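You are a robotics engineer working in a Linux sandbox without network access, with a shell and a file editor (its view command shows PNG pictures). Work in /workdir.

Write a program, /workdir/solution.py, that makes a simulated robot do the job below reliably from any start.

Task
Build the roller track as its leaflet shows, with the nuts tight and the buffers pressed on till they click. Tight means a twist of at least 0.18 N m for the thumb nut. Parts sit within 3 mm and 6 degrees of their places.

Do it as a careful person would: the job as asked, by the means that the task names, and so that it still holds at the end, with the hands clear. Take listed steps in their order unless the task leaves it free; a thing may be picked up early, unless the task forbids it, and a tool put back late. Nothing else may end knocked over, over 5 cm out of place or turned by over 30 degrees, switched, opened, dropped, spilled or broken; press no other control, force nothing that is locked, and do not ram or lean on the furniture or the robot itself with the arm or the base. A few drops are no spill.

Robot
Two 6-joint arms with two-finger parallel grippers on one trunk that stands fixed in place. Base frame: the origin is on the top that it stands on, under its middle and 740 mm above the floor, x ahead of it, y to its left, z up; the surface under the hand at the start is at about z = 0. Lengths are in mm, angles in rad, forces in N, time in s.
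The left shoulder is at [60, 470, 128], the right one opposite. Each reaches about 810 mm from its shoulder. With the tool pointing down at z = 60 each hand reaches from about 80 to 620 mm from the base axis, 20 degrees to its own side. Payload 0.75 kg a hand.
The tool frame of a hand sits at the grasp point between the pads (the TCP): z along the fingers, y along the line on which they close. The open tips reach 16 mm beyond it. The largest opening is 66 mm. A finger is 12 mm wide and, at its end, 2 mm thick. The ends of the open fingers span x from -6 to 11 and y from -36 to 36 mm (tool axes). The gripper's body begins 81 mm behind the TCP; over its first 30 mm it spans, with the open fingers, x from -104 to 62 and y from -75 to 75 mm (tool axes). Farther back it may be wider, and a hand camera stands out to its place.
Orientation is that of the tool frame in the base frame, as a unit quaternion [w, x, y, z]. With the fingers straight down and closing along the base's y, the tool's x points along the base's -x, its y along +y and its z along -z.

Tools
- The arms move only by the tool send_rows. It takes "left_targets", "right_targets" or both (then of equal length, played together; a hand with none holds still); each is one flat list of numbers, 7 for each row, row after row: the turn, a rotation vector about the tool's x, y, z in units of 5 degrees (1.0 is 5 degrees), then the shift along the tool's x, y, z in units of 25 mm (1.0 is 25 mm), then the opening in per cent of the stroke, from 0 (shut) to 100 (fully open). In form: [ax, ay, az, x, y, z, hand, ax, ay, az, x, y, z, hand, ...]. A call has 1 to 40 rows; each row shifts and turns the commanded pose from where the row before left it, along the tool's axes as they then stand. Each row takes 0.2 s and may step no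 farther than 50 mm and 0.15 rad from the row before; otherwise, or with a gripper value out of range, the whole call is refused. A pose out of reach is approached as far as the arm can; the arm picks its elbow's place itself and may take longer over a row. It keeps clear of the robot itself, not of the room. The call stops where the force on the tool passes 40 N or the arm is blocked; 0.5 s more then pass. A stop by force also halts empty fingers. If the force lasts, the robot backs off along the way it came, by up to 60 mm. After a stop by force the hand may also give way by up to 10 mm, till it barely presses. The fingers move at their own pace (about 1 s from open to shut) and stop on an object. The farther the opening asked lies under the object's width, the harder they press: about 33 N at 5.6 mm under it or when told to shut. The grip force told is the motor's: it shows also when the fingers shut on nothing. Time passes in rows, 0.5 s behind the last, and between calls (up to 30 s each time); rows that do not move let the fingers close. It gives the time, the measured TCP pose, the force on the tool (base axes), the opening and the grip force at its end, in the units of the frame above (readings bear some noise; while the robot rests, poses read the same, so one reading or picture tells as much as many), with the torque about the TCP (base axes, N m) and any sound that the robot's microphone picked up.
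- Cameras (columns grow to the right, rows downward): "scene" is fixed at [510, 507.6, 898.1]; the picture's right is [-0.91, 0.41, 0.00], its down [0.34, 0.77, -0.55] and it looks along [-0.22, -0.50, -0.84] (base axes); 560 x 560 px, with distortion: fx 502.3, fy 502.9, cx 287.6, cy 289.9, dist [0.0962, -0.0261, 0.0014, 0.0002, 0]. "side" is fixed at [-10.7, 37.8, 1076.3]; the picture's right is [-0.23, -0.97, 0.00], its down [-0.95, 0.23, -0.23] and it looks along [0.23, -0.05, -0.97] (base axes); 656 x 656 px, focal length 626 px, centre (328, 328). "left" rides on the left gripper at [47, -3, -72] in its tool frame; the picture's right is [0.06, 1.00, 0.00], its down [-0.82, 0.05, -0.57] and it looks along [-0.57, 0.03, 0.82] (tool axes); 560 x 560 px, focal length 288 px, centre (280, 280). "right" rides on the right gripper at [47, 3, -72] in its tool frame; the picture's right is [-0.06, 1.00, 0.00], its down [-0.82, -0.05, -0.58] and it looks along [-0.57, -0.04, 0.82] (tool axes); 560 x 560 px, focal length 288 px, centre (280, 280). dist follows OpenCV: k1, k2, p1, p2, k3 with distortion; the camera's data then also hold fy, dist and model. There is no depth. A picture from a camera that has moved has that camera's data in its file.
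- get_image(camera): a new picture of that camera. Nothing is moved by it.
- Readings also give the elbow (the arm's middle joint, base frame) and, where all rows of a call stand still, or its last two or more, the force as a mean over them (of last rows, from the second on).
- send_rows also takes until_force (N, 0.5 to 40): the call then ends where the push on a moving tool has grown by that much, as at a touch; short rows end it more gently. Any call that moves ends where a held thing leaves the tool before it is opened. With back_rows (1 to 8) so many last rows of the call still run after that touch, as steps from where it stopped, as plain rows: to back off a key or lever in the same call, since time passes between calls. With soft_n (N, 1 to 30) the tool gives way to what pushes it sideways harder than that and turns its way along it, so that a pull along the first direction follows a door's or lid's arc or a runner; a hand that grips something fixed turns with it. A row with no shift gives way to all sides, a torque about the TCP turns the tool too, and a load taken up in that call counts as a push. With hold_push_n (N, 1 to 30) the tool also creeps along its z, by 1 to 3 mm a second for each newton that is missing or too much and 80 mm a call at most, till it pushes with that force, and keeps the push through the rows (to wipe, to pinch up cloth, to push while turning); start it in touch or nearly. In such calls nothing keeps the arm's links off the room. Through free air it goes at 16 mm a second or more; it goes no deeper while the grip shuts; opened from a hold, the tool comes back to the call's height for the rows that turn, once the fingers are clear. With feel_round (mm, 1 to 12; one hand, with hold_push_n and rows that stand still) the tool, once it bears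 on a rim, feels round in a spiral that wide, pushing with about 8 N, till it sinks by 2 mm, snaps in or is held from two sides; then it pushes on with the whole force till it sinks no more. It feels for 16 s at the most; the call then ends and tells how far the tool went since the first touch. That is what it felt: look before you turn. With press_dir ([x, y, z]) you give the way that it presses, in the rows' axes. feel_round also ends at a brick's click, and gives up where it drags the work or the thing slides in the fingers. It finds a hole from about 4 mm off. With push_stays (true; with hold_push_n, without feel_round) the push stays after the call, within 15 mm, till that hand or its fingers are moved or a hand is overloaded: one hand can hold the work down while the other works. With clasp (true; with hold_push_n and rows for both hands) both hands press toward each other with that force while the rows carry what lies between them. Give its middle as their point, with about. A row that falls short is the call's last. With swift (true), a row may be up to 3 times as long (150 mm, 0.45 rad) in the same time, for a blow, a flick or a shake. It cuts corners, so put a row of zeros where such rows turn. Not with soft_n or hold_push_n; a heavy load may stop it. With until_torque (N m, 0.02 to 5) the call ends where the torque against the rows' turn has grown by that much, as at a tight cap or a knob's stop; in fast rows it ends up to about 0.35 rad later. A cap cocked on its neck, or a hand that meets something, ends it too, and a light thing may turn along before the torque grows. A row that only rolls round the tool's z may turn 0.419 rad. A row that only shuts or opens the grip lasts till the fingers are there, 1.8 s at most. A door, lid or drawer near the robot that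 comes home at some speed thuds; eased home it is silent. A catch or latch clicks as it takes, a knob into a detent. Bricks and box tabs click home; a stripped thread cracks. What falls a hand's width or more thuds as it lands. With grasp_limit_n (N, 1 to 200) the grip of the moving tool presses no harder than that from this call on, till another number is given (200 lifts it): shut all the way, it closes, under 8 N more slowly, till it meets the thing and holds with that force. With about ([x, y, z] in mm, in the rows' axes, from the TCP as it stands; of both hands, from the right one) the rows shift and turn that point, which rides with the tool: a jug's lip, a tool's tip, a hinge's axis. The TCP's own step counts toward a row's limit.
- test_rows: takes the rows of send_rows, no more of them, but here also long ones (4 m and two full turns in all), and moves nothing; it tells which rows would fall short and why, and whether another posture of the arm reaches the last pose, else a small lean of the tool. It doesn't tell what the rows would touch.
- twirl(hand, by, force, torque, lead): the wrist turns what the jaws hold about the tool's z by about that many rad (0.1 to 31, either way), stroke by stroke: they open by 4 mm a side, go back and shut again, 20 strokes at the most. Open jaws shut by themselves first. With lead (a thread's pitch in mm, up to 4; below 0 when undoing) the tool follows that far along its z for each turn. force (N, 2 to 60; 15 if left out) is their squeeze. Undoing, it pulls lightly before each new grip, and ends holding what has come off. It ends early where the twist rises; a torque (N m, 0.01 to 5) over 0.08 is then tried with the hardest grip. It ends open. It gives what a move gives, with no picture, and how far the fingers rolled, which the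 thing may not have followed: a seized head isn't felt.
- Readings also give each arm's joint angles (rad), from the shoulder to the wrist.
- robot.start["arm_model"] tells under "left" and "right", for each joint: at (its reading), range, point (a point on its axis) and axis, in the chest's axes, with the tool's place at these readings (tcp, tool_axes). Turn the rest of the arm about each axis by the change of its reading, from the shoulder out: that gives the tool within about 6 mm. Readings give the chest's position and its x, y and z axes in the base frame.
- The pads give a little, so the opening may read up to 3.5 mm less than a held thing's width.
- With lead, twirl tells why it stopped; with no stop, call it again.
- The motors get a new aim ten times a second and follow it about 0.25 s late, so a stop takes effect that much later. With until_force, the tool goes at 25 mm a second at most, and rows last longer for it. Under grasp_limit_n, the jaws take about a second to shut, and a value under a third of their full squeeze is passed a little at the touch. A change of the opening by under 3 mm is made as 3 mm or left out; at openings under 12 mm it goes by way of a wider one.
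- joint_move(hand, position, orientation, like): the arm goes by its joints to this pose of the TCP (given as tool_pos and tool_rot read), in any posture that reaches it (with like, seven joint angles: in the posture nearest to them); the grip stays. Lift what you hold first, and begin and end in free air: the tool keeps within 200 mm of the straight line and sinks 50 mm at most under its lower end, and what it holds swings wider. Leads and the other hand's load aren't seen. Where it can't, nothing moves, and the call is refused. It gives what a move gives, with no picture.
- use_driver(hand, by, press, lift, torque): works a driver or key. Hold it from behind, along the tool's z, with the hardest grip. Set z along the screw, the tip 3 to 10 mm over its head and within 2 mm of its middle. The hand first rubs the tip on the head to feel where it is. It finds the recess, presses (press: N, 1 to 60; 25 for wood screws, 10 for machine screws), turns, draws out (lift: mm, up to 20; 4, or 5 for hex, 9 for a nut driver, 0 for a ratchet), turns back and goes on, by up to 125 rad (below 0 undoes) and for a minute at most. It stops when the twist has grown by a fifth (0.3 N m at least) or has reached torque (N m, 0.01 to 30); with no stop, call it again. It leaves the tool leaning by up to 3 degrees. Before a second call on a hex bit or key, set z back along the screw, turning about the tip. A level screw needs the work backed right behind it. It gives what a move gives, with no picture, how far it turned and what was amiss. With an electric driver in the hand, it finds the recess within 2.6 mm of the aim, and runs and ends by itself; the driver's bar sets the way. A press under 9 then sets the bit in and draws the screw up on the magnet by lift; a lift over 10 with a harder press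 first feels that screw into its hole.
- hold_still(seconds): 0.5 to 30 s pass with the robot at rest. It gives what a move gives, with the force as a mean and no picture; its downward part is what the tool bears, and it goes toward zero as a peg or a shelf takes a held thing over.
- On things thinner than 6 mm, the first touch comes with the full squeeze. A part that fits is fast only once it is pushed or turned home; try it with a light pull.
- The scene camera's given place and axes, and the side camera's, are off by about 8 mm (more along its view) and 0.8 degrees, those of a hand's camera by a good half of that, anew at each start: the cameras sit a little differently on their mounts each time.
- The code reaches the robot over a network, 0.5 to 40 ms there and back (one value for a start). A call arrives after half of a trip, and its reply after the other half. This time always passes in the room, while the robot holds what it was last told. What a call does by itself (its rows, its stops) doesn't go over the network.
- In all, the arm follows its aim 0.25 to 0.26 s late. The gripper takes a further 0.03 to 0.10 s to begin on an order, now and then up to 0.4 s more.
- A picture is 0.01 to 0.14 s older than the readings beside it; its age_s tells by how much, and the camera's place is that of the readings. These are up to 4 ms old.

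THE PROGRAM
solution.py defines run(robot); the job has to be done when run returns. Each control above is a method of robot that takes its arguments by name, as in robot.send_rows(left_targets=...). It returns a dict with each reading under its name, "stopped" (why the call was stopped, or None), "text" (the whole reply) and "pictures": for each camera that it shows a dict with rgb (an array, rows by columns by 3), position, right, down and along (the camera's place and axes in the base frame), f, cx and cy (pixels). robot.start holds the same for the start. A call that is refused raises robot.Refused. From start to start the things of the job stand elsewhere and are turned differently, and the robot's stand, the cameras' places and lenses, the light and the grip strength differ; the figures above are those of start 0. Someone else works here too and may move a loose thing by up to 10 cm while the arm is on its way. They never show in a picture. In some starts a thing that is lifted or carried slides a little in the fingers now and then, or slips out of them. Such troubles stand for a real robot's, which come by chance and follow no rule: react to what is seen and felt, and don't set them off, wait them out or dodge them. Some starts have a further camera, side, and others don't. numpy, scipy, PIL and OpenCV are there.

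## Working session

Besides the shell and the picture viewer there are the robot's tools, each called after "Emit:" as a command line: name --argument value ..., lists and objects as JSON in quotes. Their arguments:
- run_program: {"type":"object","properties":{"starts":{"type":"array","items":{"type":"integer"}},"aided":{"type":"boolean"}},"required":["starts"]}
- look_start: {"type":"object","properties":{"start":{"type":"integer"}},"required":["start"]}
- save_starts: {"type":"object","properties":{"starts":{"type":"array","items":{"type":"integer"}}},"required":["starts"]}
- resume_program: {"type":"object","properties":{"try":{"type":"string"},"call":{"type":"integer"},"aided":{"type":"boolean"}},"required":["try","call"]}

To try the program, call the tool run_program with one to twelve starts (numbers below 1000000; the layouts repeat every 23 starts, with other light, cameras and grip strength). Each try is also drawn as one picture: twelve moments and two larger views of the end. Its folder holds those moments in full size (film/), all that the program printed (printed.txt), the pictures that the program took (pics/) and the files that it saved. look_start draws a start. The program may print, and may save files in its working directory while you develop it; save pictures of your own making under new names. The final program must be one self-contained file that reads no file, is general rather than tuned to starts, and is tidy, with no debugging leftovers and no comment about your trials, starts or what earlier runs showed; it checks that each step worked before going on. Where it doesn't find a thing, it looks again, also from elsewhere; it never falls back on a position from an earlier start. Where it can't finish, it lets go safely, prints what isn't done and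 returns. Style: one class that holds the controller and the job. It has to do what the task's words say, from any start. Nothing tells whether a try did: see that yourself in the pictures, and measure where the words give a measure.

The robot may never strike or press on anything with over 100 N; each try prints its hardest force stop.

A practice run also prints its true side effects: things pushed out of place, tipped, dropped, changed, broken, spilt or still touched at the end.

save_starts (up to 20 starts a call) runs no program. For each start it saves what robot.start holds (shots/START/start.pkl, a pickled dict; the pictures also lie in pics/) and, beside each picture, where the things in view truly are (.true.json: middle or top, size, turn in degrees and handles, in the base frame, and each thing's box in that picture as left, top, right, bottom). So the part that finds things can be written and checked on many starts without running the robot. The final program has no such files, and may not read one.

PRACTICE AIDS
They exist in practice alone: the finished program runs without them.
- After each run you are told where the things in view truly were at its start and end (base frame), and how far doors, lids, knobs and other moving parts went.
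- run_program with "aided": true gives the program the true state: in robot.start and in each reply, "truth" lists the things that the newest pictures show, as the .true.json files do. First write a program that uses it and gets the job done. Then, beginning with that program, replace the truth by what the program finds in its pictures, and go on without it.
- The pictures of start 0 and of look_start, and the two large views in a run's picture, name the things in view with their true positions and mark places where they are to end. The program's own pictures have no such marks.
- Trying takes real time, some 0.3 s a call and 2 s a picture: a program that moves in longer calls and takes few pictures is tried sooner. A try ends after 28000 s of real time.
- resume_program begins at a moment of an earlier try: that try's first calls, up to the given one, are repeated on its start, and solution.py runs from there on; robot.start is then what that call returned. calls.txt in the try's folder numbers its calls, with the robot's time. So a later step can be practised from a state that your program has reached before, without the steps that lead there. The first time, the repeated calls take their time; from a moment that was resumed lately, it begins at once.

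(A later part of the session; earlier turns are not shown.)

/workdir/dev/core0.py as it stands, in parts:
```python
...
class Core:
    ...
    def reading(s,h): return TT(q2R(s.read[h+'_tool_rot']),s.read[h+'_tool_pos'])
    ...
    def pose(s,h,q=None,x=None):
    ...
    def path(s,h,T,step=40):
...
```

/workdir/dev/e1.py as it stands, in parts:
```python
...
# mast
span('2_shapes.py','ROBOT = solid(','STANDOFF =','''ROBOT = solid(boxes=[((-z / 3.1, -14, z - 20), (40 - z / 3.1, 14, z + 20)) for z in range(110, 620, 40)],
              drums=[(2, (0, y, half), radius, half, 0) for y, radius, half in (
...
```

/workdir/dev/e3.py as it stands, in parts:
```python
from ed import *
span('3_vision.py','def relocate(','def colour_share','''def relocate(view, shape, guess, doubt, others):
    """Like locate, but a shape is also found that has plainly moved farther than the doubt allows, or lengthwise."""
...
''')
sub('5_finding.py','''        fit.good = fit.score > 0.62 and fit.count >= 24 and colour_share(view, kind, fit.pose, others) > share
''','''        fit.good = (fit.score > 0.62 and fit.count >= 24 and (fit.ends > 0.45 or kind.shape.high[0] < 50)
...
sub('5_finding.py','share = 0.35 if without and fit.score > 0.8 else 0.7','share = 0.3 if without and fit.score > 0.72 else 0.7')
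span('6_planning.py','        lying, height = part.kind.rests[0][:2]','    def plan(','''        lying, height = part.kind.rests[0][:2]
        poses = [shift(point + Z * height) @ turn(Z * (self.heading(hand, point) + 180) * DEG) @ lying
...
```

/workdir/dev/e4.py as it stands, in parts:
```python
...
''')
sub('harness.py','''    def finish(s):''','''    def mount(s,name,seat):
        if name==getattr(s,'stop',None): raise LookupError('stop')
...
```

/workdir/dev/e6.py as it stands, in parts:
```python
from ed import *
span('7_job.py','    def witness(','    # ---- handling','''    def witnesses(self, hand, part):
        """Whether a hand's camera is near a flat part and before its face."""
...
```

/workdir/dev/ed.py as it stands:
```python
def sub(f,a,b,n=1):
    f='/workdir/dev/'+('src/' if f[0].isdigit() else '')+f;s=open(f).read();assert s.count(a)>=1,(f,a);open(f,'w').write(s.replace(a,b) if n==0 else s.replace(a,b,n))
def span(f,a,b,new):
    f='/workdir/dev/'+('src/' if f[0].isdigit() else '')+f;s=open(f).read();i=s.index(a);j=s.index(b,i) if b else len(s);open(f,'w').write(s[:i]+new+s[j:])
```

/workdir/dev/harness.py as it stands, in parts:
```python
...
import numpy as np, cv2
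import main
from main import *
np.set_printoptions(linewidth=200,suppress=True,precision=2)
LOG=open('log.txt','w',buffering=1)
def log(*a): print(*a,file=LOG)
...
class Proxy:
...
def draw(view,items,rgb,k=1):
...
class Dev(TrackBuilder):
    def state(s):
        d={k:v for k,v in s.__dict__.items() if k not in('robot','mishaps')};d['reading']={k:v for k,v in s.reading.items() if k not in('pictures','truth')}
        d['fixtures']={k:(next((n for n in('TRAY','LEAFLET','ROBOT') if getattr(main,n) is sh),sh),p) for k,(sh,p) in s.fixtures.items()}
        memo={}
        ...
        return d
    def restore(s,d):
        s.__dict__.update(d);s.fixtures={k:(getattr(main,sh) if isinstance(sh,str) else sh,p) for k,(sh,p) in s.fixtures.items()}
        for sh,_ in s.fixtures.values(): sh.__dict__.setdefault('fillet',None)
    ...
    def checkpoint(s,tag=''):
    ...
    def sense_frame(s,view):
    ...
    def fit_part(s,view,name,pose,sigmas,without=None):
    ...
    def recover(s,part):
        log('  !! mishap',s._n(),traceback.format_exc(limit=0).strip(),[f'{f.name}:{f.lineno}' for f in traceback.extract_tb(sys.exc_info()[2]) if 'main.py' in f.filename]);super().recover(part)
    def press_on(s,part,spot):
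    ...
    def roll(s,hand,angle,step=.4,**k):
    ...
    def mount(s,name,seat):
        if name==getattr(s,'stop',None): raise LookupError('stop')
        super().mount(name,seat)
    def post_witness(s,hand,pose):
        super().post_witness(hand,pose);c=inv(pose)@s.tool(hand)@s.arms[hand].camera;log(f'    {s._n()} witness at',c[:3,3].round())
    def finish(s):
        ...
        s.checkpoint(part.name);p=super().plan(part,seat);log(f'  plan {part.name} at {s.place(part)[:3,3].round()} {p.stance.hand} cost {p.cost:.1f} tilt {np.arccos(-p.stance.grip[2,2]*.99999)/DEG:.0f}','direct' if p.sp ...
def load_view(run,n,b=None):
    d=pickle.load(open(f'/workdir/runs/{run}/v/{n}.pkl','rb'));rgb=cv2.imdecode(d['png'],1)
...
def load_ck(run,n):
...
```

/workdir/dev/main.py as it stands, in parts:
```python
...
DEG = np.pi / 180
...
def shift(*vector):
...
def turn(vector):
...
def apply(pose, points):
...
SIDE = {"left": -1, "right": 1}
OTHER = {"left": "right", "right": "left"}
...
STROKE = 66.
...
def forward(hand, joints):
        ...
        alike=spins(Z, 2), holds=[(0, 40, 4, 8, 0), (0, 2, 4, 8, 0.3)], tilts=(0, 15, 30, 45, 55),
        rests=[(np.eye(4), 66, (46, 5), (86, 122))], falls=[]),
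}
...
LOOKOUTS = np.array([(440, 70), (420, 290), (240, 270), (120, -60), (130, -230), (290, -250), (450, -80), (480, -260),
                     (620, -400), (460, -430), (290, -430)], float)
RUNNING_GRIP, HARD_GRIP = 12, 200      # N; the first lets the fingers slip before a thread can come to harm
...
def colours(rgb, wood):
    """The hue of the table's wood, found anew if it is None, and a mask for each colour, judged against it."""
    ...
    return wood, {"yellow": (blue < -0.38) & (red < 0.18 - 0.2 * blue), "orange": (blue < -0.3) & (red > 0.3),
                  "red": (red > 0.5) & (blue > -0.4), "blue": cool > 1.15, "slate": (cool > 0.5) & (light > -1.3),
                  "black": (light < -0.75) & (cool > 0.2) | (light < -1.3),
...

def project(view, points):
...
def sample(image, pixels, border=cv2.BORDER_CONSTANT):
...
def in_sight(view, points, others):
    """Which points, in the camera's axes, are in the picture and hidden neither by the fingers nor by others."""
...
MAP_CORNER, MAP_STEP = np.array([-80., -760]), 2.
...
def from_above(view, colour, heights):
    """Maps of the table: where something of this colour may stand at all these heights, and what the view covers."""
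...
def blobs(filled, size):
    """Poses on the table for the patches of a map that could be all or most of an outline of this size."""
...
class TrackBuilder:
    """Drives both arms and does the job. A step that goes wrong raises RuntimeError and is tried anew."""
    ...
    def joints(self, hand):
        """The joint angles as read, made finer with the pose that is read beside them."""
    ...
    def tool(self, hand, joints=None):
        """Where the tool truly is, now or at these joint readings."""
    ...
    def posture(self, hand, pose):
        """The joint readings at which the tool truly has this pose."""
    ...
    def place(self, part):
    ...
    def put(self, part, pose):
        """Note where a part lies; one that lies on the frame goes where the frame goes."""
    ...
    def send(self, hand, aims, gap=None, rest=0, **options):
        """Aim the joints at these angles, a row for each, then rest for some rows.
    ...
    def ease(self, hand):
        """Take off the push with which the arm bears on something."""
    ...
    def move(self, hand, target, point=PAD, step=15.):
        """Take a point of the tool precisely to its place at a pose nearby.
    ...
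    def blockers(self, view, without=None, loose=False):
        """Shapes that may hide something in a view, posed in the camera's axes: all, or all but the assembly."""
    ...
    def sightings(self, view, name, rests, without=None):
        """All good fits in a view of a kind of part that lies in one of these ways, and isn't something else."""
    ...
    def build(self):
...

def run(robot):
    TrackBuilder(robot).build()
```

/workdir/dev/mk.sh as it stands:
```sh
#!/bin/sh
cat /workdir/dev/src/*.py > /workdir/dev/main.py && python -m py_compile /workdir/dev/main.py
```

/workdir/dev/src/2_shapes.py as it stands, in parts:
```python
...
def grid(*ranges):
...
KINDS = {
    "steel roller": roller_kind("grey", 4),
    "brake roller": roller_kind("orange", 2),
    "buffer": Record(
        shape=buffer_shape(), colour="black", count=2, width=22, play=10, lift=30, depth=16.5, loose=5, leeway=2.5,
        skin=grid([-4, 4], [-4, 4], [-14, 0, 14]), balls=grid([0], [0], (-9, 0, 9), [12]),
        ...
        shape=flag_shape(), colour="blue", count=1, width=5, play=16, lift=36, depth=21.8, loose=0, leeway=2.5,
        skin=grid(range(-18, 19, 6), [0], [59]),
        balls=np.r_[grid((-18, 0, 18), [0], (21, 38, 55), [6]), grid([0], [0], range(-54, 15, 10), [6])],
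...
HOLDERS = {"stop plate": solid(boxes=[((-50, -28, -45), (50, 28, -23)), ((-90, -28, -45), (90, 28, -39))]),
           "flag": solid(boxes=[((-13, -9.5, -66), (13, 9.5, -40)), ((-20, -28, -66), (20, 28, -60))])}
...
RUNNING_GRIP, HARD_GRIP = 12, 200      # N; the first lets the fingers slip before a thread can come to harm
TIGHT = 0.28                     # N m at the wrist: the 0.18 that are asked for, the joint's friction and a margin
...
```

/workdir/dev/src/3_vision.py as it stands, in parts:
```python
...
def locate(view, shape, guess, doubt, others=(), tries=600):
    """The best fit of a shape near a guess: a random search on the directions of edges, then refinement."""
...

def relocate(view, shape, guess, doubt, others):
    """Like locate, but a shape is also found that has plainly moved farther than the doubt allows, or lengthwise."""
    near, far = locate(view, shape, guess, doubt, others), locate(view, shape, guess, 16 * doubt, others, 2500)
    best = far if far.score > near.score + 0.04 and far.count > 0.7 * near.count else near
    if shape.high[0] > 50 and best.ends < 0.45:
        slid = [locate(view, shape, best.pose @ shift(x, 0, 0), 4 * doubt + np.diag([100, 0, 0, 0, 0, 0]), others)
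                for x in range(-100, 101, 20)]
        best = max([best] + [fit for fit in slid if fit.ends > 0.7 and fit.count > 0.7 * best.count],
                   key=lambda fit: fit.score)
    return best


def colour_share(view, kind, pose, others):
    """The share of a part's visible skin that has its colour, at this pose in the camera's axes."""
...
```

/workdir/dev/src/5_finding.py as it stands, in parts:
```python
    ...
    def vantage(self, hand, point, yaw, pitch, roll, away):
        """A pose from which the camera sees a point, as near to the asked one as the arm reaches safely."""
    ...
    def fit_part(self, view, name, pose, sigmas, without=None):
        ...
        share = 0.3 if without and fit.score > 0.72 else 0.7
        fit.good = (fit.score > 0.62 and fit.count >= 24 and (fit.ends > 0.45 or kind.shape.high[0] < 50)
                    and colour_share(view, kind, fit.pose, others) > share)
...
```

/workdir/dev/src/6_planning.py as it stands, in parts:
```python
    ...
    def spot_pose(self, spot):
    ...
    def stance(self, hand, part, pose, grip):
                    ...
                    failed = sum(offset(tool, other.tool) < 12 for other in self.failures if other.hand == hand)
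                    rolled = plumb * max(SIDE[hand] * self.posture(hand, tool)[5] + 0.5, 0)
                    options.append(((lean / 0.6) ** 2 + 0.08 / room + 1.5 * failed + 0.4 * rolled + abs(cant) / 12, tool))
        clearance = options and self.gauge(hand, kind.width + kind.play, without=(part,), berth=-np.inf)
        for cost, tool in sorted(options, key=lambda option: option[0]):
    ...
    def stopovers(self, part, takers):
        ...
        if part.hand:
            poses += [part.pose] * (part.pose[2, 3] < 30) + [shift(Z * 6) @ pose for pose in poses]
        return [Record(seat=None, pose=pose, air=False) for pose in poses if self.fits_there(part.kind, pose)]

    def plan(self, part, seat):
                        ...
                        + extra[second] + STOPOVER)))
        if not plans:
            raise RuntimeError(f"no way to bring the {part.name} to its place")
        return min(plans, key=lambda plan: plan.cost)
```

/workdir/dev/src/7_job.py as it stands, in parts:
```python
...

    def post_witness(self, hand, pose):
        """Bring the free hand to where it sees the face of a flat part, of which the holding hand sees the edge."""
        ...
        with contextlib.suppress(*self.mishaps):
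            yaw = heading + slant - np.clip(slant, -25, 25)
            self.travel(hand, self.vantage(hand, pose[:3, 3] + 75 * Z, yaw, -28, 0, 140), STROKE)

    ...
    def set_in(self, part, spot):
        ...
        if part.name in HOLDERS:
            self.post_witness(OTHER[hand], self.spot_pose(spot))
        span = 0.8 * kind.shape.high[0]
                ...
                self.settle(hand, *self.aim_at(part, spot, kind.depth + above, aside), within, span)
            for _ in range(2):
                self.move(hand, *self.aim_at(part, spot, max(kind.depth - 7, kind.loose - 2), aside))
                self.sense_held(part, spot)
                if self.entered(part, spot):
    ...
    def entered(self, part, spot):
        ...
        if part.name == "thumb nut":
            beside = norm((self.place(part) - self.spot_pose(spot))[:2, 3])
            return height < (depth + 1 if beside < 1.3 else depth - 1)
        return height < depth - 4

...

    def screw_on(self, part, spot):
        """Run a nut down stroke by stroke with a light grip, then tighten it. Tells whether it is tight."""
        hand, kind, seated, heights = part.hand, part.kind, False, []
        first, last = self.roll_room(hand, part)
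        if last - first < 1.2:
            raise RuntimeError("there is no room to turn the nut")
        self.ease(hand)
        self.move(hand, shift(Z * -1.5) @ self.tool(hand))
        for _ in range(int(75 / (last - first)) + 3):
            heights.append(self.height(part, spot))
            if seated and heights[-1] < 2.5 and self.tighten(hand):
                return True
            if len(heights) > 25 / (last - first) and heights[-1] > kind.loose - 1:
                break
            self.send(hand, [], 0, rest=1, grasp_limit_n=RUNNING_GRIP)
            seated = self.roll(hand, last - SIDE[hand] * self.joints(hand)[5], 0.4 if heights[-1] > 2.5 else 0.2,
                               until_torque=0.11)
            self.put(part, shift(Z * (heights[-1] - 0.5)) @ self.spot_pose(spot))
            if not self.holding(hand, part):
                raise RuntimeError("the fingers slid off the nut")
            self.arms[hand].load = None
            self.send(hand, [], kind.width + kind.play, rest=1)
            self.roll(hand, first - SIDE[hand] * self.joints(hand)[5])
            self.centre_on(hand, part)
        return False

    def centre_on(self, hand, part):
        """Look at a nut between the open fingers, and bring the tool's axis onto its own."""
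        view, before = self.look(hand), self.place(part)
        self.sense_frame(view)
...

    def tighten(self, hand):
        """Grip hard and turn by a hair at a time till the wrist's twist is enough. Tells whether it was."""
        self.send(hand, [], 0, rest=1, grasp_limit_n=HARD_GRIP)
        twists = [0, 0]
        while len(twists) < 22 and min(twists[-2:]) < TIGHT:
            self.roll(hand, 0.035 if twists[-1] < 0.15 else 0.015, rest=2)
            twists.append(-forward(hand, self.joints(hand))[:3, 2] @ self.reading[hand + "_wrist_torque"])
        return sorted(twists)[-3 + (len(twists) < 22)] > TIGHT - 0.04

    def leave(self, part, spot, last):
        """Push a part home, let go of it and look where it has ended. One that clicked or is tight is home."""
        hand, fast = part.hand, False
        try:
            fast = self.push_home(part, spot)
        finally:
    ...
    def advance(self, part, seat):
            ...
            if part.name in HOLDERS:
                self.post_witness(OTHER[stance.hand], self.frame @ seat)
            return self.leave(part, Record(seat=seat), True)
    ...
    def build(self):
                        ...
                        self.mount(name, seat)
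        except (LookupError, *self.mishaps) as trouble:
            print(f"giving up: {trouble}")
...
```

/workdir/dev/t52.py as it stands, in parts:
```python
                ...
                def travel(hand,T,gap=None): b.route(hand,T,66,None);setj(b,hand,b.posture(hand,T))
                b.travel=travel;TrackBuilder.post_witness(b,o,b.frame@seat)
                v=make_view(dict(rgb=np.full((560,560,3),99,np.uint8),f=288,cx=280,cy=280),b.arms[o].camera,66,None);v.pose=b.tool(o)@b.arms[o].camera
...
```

```bash
cd /workdir/dev; export OMP_NUM_THREADS=1; python - <<'E'
from harness import *
ims=[]
for run,n in (('026_start78',919),('026_start84',1035),('026_start72',1009),('026_start70',916)):
    v,b=load_view(run,n);p=[p for p in b.parts if p.name=='flag'][0];TrackBuilder.sense_frame(b,v);T=inv(v.pose)@b.place(p)
    c=project(v,T[:3,3]).astype(int);k=3
    im=draw(v,[(p.kind.shape,T,b.blockers(v,p))],v.rgb,k);ims.append(im[max(0,c[1]-80)*k:,max(0,c[0]-60)*k:][:160*k,:120*k])
cv2.imwrite('/tmp/a.png',np.hstack(ims))
E
```

```text
(no output)
```

View /tmp/a.png

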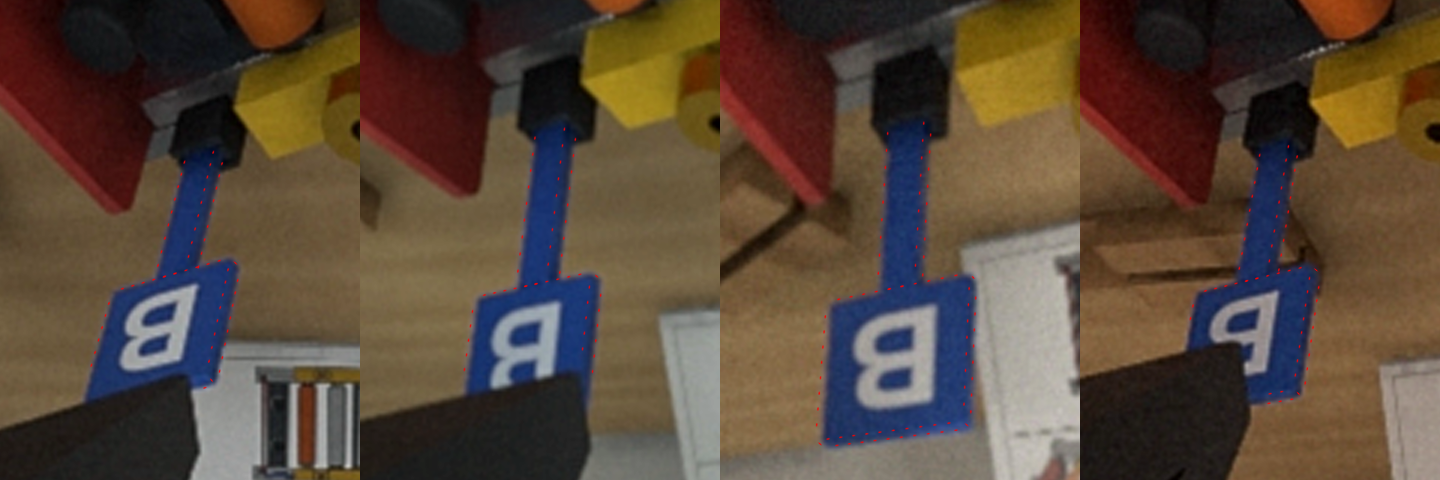

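```bash
cd /workdir/dev; export OMP_NUM_THREADS=1; cat > e7.py <<'E'
from ed import *
sub('6_planning.py','poses += [part.pose] * (part.pose[2, 3] < 30) + [shift(Z * 6) @ pose for pose in poses]',
 'poses += [part.pose] + [shift(Z * 6) @ pose for pose in poses]')
sub('6_planning.py','''        return [Record(seat=None, pose=pose, air=False) for pose in poses if self.fits_there(part.kind, pose)]''',
'''        return [Record(seat=None, pose=pose, air=False) for pose in poses
                if pose[2, 3] < 30 and self.fits_there(part.kind, pose)]''')
sub('6_planning.py','''                    rolled = plumb * max(SIDE[hand] * self.posture(hand, tool)[5] + 0.5, 0)
                    options.append(((lean / 0.6) ** 2 + 0.08 / room + 1.5 * failed + 0.4 * rolled + abs(cant) / 12, tool))
''','''                    joints = self.posture(hand, tool)
                    rolled, folded = plumb * max(SIDE[hand] * joints[5] + 0.5, 0), max(joints[2] - 2.5, 0)
                    options.append(((lean / 0.6) ** 2 + 0.08 / room + 1.5 * failed + 0.4 * rolled + 8 * folded
                                    + abs(cant) / 12, tool))
''')
sub('6_planning.py','''        if not plans:
''','''        if not plans:
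            part.lost = part.hand is None
''')
sub('7_job.py','''            for _ in range(2):
                self.move(hand, *self.aim_at(part, spot, max(kind.depth - 7, kind.loose - 2), aside))
''','''            for step in (15, 4):
                goal = max(self.height(part, spot) - step, kind.depth - 7, kind.loose - 2)
                self.move(hand, *self.aim_at(part, spot, goal, aside))
''')
sub('7_job.py','''            beside = norm((self.place(part) - self.spot_pose(spot))[:2, 3])
            return height < (depth + 1 if beside < 1.3 else depth - 1)
''','''            return height < depth + 0.5 and norm((self.place(part) - self.spot_pose(spot))[:2, 3]) < 1.4
''')
span('3_vision.py','def relocate(','def colour_share','''def relocate(view, shape, guess, doubt, others):
    """Like locate, but a shape is also found that has plainly moved farther than the doubt allows, or lengthwise."""
    near, far = locate(view, shape, guess, doubt, others), locate(view, shape, guess, 16 * doubt, others, 2500)
    best = far if far.score > near.score + 0.04 and far.count > 0.7 * near.count else near
    if shape.high[0] > 50 and (best.ends < 0.6 or best is far):
        slid = [locate(view, shape, start @ shift(x, 0, 0), 2 * doubt + np.diag([100, 0, 0, 0, 0, 0]), others)
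                for start in (guess, far.pose) for x in range(-100, 101, 20)]
        best = max([best] + [fit for fit in slid if fit.ends > 0.7 and fit.count > 0.7 * best.count],
                   key=lambda fit: fit.score)
    return best


''')
span('7_job.py','    def screw_on(','    def centre_on(','''    def screw_on(self, part, spot):
        """Run a nut down stroke by stroke with a light grip, then tighten it. Tells whether it is tight."""
        hand, kind, seated, turned = part.hand, part.kind, False, 0
        first, last = self.roll_room(hand, part)
        if last - first < 1.2:
            raise RuntimeError("there is no room to turn the nut")
        stroke = 4 / max(norm(part.grip[:2, 3]), 0.1)       # a nut that is held off the axis swings round
        self.ease(hand)
        self.move(hand, shift(Z * -1.5) @ self.tool(hand))
        while turned < (85 if self.height(part, spot) < kind.loose - 1 else 25):
            height, stroke = self.height(part, spot), min(stroke, last - SIDE[hand] * self.joints(hand)[5])
            if not (seated and height < 2.5):
                self.send(hand, [], 0, rest=1, grasp_limit_n=RUNNING_GRIP)
                seated = self.roll(hand, stroke, 0.4 if height > 2.5 else 0.2, until_torque=0.11)
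            elif self.tighten(hand):
                return True
            else:
                seated = False
            self.put(part, shift(Z * (height - 0.5)) @ self.spot_pose(spot))
            if not self.holding(hand, part):
                raise RuntimeError("the fingers slid off the nut")
            self.arms[hand].load = None
            self.send(hand, [], kind.width + kind.play, rest=1)
            self.roll(hand, first - SIDE[hand] * self.joints(hand)[5])
            self.centre_on(hand, part)
            turned, stroke = turned + max(stroke, 1), last - first
        return False

''')
span('7_job.py','    def tighten(','    def leave(','''    def tighten(self, hand):
        """Grip hard and turn by a hair at a time till the wrist's twist is enough. Tells whether it was."""
        self.send(hand, [], 0, rest=1, grasp_limit_n=HARD_GRIP)
        twists, turned = [0, 0], 0
        while turned < 1.05 and sum(twist > TIGHT - 0.04 for twist in twists) < 6:
            step = 0.035 if twists[-1] < 0.15 else 0.015
            self.roll(hand, step, rest=2)
            twists.append(-forward(hand, self.joints(hand))[:3, 2] @ self.reading[hand + "_wrist_torque"])
            turned += step
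            if min(twists[-2:]) > TIGHT:
                return True
        return sorted(twists)[-3] > TIGHT - 0.04

''')
sub('7_job.py','sum(twist > TIGHT - 0.04 for twist in twists)','sum(each > TIGHT - 0.04 for each in twists)')
sub('7_job.py','def post_witness(self, hand, pose):','def post_witness(self, hand, part, pose):')
sub('7_job.py','''            yaw = heading + slant - np.clip(slant, -25, 25)
            self.travel(hand, self.vantage(hand, pose[:3, 3] + 75 * Z, yaw, -28, 0, 140), STROKE)''','''            yaw, above = heading + slant - np.clip(slant, -25, 25), apply(pose, Z * (part.kind.shape.high[2] + 40))
            self.travel(hand, self.vantage(hand, above, yaw, -28, 0, 140), STROKE)''')
sub('7_job.py','self.post_witness(OTHER[hand], self','self.post_witness(OTHER[hand], part, self')
sub('7_job.py','self.post_witness(OTHER[stance.hand], self','self.post_witness(OTHER[stance.hand], part, self')
sub('harness.py','def post_witness(s,hand,pose):\n        super().post_witness(hand,pose)','def post_witness(s,hand,part,pose):\n        super().post_witness(hand,part,pose)')
sub('t52.py','post_witness(b,o,','post_witness(b,o,p,')
sub('2_shapes.py','skin=grid(range(-18, 19, 6), [0], [59]),','skin=np.r_[grid(range(-18, 19, 6), [0], [59]), grid([0], [0], range(-20, 11, 10))],')
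sub('5_finding.py','''        fit.good = (fit.score > 0.62 and''','''        least = 0.55 if without and name in HOLDERS else 0.62        # a flat part's inner edges hardly show
        fit.good = (fit.score > least and''')
sub('7_job.py','except (LookupError, *self.mishaps) as trouble:','except Exception as trouble:')
sub('harness.py','''        super().mount(name,seat)''','''        try: super().mount(name,seat)
        except Exception: log(traceback.format_exc());raise''')
E
python e7.py; sh mk.sh; cat > t55.py <<'E'
from harness import *
v,b=load_view('026_start81',89);p=min((p for p in b.parts if 'steel' in p.name),key=lambda p:norm(p.pose[:2,3]-(333,266)));TrackBuilder.sense_part(b,v,p);print(p.pose[:3,3])
for run,n in (('026_start78',919),('026_start84',1035),('026_start72',1009)):
    v,b=load_view(run,n);p=[p for p in b.parts if p.name=='flag'][0];TrackBuilder.sense_frame(b,v);TrackBuilder.sense_part(b,v,p,.02)
for run in sorted(glob.glob('../runs/026*')):
    run=os.path.basename(run);n0=min(int(f[:-4]) for f in os.listdir(f'../runs/{run}/ck'));b=load_ck(run,n0);p=[p for p in b.parts if p.name=='flag'][0];o=[]
    for n in sorted(int(f[:-4]) for f in os.listdir(f'../runs/{run}/v'))[20:]:
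        if n>n0: break
        v,_=load_view(run,n,b);f=TrackBuilder.fit_part(b,v,'flag',p.pose,[2,2,.6,.004,.004,.05],p)
        if f.score>.62 and f.count>=24: o.append('%.2f'%colour_share(v,p.kind,inv(v.pose)@f.pose,b.blockers(v,p)))
    print(run,o)
E
python t55.py
```

```text
Traceback (most recent call last):
  File "/workdir/dev/t55.py", line 2, in <module>
    v,b=load_view('026_start81',89);p=min((p for p in b.parts if 'steel' in p.name),key=lambda p:norm(p.pose[:2,3]-(333,266)));TrackBuilder.sense_part(b,v,p);print(p.pose[:3,3])
                                                                                                                               ~~~~~~~~~~~~~~~~~~~~~~~^^^^^^^
  File "/workdir/dev/main.py", line 1393, in sense_part
    fit = self.fit_part(view, part.name, self.place(part), [2, 2, 1, tilt, tilt, swing], part)
  File "/workdir/dev/harness.py", line 55, in fit_part
    if without is not None: log(f'    {s._n()} part {f.score:.2f}/{f.count} {f.good} d',six(inv(facing(pose)@inv(pose)@f.pose@inv(facing(pose)))@np.eye(4))*-1)
                                       ~~~~^^
  File "/workdir/dev/harness.py", line 48, in _n
    def _n(s): return f'[{s.robot.n}]'
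                          ^^^^^^^
AttributeError: 'Dev' object has no attribute 'robot'. Did you mean: 'room'?
```

```bash
cd /workdir/dev; export OMP_NUM_THREADS=1; sed -i "s/def _n(s): return f'\[{s.robot.n}\]'/def _n(s): return f'[{s.robot.n}]' if hasattr(s,'robot') else ''/" harness.py; python t55.py
```

```text
[335.42 277.87  21.33]
026_start70 ['1.00', '1.00', '0.25', '0.64', '1.00', '0.44', '1.00']
026_start72 ['0.60', '0.64', '1.00', '1.00']
026_start74 ['1.00', '1.00', '1.00', '0.64', '1.00']
026_start78 ['1.00', '1.00', '0.33', '0.82']
026_start79 ['1.00', '0.64', '0.56', '1.00', '1.00', '1.00', '0.64', '1.00']
026_start80 ['0.80', '0.64', '1.00']
026_start81 ['1.00', '1.00', '0.82', '0.91', '1.00']
026_start84 ['0.00', '0.78', '0.00', '1.00']
026_start85 ['0.00', '0.91', '1.00']Traceback (most recent call last):
  File "/workdir/dev/t55.py", line 6, in <module>
    run=os.path.basename(run);n0=min(int(f[:-4]) for f in os.listdir(f'../runs/{run}/ck'));b=load_ck(run,n0);p=[p for p in b.parts if p.name=='flag'][0];o=[]
                                                                                                               ~~~~~~~~~~~~~~~~~~~~~~~~~~~~~~~~~~~~~~^^^
IndexError: list index out of range
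```

```bash
cd /workdir/dev; export OMP_NUM_THREADS=1; python - <<'E'
from ed import *
sub('2_shapes.py','grid([0], [0], range(-20, 11, 10))]','grid([0], [0], (-10, 5))]')
E
sh mk.sh; cat > t56.py <<'E'
from harness import *
run=sys.argv[1];n0=min(int(f[:-4]) for f in os.listdir(f'../runs/{run}/ck'));b=load_ck(run,n0)
name=sys.argv[2];x,y,yaw=map(float,sys.argv[3:6]);k=KINDS[name];P=shift(x,y,k.rests[0][1])@turn(Z*yaw*DEG)@k.rests[0][0];ims=[]
b.parts=[p for p in b.parts if p.name!=name];print(b.fixtures['walls'][0].boxes[:,:,:2].ravel())
for n in sorted(int(f[:-4]) for f in os.listdir(f'../runs/{run}/v'))[20:]:
    if n>n0: break
    v,_=load_view(run,n,b);f=TrackBuilder.fit_part(b,v,name,P,[5,5,.6,.004,.004,.05])
    if f.count>=10:
        bl=[s for s in blobs(from_above(v,k.colour,k.rests[0][3])[0],k.rests[0][2]) if norm(s[:2,3]-(x,y))<40]
        print(n,'%.2f/%d share %.2f ends %.2f'%(f.score,f.count,colour_share(v,k,inv(v.pose)@f.pose,b.blockers(v)),f.ends),f.pose[:3,3].round(),'blobs',len(bl),'sight',len(b.sightings(v,name,k.rests)),b.fits_there(k,f.pose))
        im=draw(v,[(k.shape,inv(v.pose)@f.pose,[])],v.rgb,.7);cv2.putText(im,str(n),(4,16),0,.5,(255,255,0),1);ims.append(im)
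cv2.imwrite('/tmp/a.png',np.hstack(ims[:4]))
E
python t56.py 026_start86 flag 387 -551 -78
```

```text
[-500. -940. 1000. -740.  736. -900.  936.  900.]
84 0.82/85 share 0.78 ends 0.88 [ 376. -552.   66.] blobs 0 sight 0 True
108 0.82/64 share 0.60 ends 0.83 [ 376. -552.   66.] blobs 0 sight 0 True
110 0.75/90 share 1.00 ends 0.72 [ 375. -552.   66.] blobs 0 sight 0 True
134 0.83/90 share 1.00 ends 0.88 [ 375. -551.   66.] blobs 0 sight 0 True
```

View /tmp/a.png

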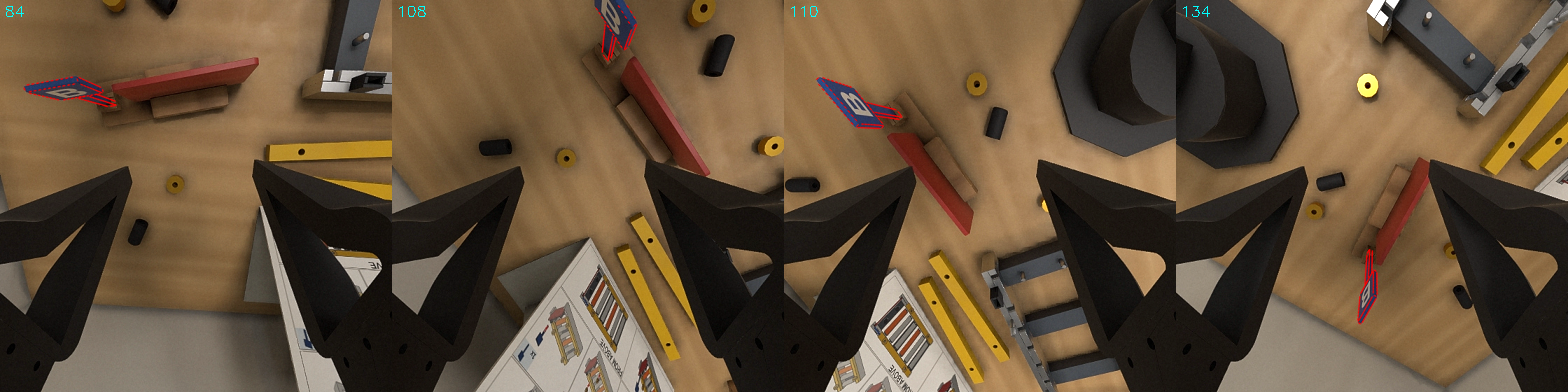

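```bash
cd /workdir/dev; export OMP_NUM_THREADS=1; python - <<'E'
from harness import *
run='026_start86';n0=min(int(f[:-4]) for f in os.listdir(f'../runs/{run}/ck'));b=load_ck(run,n0);ims=[]
for n in (84,108,110,134):
    v,_=load_view(run,n,b);c=((np.array([376,-552])-MAP_CORNER)/2).astype(int)
    m=[from_above(v,'blue',h)[0][c[1]-40:c[1]+40,c[0]-40:c[0]+40] for h in ((86,),(122,),(86,122))]
    print(n,v.pose[:3,3].round(),[np.round(cv2.minAreaRect(k)[1],1) for k in cv2.findContours(m[2].astype(np.uint8),0,2)[0]])
    ims.append(cv2.resize(np.dstack(m).astype(np.uint8)*255,None,fx=4,fy=4,interpolation=0))
cv2.imwrite('/tmp/a.png',np.hstack(ims))
E
```

```text
84 [ 408. -427.  308.] [array([3., 1.])]
108 [ 434. -475.  309.] []
110 [ 265. -478.  308.] [array([0.9, 3.1]), array([3.1, 6.7]), array([1., 0.]), array([1.3, 2.7])]
134 [ 262. -384.  311.] [array([1., 0.]), array([0.7, 3.5]), array([0., 0.])]
```

View /tmp/a.png

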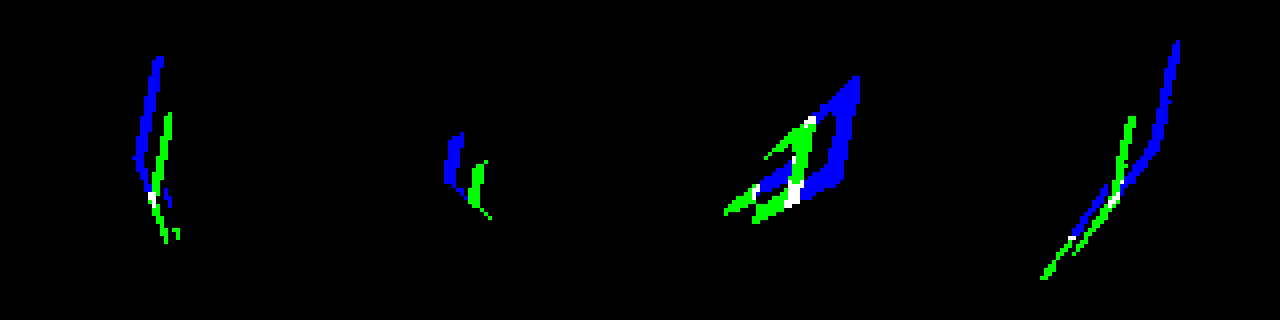

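```bash
cd /workdir/dev; export OMP_NUM_THREADS=1; python - <<'E'
from harness import *
for run in sorted(glob.glob('../runs/026*')+glob.glob('../runs/023*')):
    run=os.path.basename(run);n0=min(int(f[:-4]) for f in os.listdir(f'../runs/{run}/ck'));b=load_ck(run,n0);p=[p for p in b.parts if p.name=='flag']
    P=p[0].pose if p else shift(376,-552,66)@turn(Z*-78*DEG);o=[];sl=[]
    for n in sorted(int(f[:-4]) for f in os.listdir(f'../runs/{run}/v'))[20:]:
        if n>n0: break
        v,_=load_view(run,n,b);T=inv(v.pose)@P;e=inv(T)[:3,3]
        r,g,bl=np.log(cv2.GaussianBlur(v.rgb.astype(np.float32),(0,0),.8)+3).transpose(2,0,1);w=b.arms[v.hand].wood;cool=(bl-g-w[2])-(r-g-w[0])
        pts=apply(T,grid((-18,18),[2.5*np.sign(e[1])],(24,32,40,48)))
        if abs(e[1])>.2*norm(e) and in_sight(v,pts,[]).all(): o.append('%.2f'%np.median(sample(cool,project(v,pts)[None])))
        pts=apply(inv(v.pose)@b.frame,grid((-5,5,-140,-150),range(-50,51,20),[19.5]));pts=pts[in_sight(v,pts,[])]
        if len(pts)>10: sl.append(np.median(sample(cool,project(v,pts)[None])))
    print(run,o,'slate',np.round([min(sl),max(sl)],2))
E
```

```text
023_start46 ['1.16', '1.50'] slate [0.62 0.7 ]
023_start49 ['1.23', '1.48'] slate [0.63 0.68]
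023_start51 ['1.55'] slate [0.67 0.69]
023_start56 ['1.53', '1.11', '1.53'] slate [0.65 0.69]
023_start57 ['1.52'] slate [0.67 0.7 ]
023_start58 ['0.84', '1.54'] slate [0.65 0.69]
023_start61 ['1.27'] slate [0.65 0.68]
023_start62 ['0.61', '1.50'] slate [0.64 0.69]
023_start63 ['0.90', '1.28', '1.02'] slate [0.63 0.73]
023_start68 ['1.51'] slate [0.65 0.69]
026_start70 ['1.48'] slate [0.64 0.68]
026_start72 ['1.23', '1.53'] slate [0.65 0.69]
026_start74 ['1.55'] slate [0.66 0.69]
026_start78 ['1.30', '1.17'] slate [0.67 0.69]
026_start79 ['1.56', '1.12', '1.52'] slate [0.64 0.69]
026_start80 ['1.53'] slate [0.69 0.69]
026_start81 ['1.53'] slate [0.65 0.69]
026_start84 ['1.40'] slate [0.67 0.71]
026_start85 ['1.54'] slate [0.65 0.7 ]
026_start86 ['0.80', '1.28', '0.95'] slate [0.63 0.72]
```

```bash
cd /workdir/dev; export OMP_NUM_THREADS=1; cat > t57.py <<'E'
from harness import *
for run in sorted(glob.glob(f'../runs/{sys.argv[1]}*')):
    run=os.path.basename(run);n0=min(int(f[:-4]) for f in os.listdir(f'../runs/{run}/ck'));b=load_ck(run,n0);p=[p for p in b.parts if p.name=='flag']
    P=p[0].pose if p else shift(376,-552,66)@turn(Z*-78*DEG);b.parts=[p for p in b.parts if p.name!='flag'];c={}
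    for n in sorted(int(f[:-4]) for f in os.listdir(f'../runs/{run}/v'))[20:32]:
        if n>n0: break
        v,_=load_view(run,n,b)
        r,g,bl=np.log(cv2.GaussianBlur(v.rgb.astype(np.float32),(0,0),.8)+3).transpose(2,0,1);w=b.arms[v.hand].wood;cool=(bl-g-w[2])-(r-g-w[0])
        for th,hs in ((1.15,(86,122)),(.9,(86,122)),(.8,(86,122)),(.9,(114,124)),(.8,(114,124)),(1.15,(118,125))):
            v.colours['blue']=cool>th;f=b.sightings(v,'flag',[(np.eye(4),66,(46,5),hs)]);k=c.setdefault((th,hs),[0,0])
            for x in f: k[int(norm((x.pose-P)[:3,3])>8)]+=1
    print(run[-2:],list(c.values()),flush=True)
E
(python t57.py 026 > /tmp/o1 & python t57.py 023 > /tmp/o2; wait); cat /tmp/o1 /tmp/o2
```

```text
70 [[1, 0], [1, 0], [2, 0], [1, 0], [1, 0], [1, 0]]
72 [[3, 0], [2, 1], [2, 1], [1, 0], [1, 0], [1, 0]]
74 [[3, 0], [3, 0], [3, 0], [2, 0], [2, 0], [2, 0]]
78 [[1, 0], [2, 0], [2, 0], [0, 0], [0, 0], [0, 0]]
79 [[0, 0], [2, 0], [2, 0], [1, 1], [1, 1], [2, 0]]
80 [[1, 0], [2, 0], [2, 0], [1, 0], [1, 0], [1, 0]]
81 [[3, 0], [3, 0], [3, 0], [1, 0], [1, 0], [1, 0]]
84 [[0, 0], [0, 0], [0, 0], [0, 0], [0, 0], [0, 0]]
85 [[2, 0], [2, 0], [2, 0], [1, 0], [1, 0], [1, 0]]
86 [[0, 0], [0, 0], [0, 0], [1, 0], [0, 0], [1, 0]]
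46 [[2, 0], [2, 0], [1, 0], [0, 0], [0, 0], [2, 0]]
49 [[3, 0], [1, 1], [2, 1], [1, 0], [1, 0], [1, 0]]
51 [[2, 0], [2, 0], [2, 0], [2, 0], [2, 0], [2, 0]]
56 [[0, 0], [1, 0], [1, 0], [2, 0], [1, 1], [2, 0]]
57 [[1, 0], [1, 1], [1, 1], [1, 0], [1, 0], [1, 0]]
58 [[3, 0], [3, 0], [3, 0], [1, 0], [1, 0], [1, 1]]
61 [[0, 0], [0, 0], [0, 0], [0, 0], [0, 0], [0, 0]]
62 [[2, 0], [2, 0], [2, 0], [1, 0], [1, 0], [1, 0]]
63 [[0, 0], [0, 0], [0, 0], [1, 0], [0, 0], [1, 0]]
68 [[2, 1], [2, 1], [2, 0], [1, 0], [1, 0], [1, 0]]
```

```bash
cd /workdir/dev; export OMP_NUM_THREADS=1; python - <<'E'
from ed import *
sub('3_vision.py','"blue": cool > 1.15','"blue": cool > 0.9')
sub('2_shapes.py','rests=[(np.eye(4), 66, (46, 5), (86, 122))]','rests=[(np.eye(4), 66, (46, 5), heights) for heights in ((86, 122), (118, 125))]')
sub('2_shapes.py','(620, -400), (460, -430), (290, -430)]','(620, -400), (460, -430), (400, -530), (290, -430)]')
E
cat > mkdev.sh <<'E'
# self-contained build with logging
cd /workdir/dev; sh mk.sh
python - <<'P'
m=open('main.py').read();m=m[:m.index('def run(robot)')]
h=open('harness.py').read();h=h[:h.index('def load_view')].replace('import main\nfrom main import *\n','').replace('getattr(main,n)','globals()[n]').replace('getattr(main,sh)','globals()[sh]').replace("'main.py' in f.filename","f.lineno<%d"%m.count('\n'))
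open('../solution.py','w').write(m+h+'''
def run(robot):
    b=Dev(Proxy(robot));b.build();b.checkpoint('end')
''')
P
E
sh mkdev.sh; cd /tmp; python -c "
import sys;sys.path.insert(0,'/workdir');import solution"
```

```text
(no output)
```

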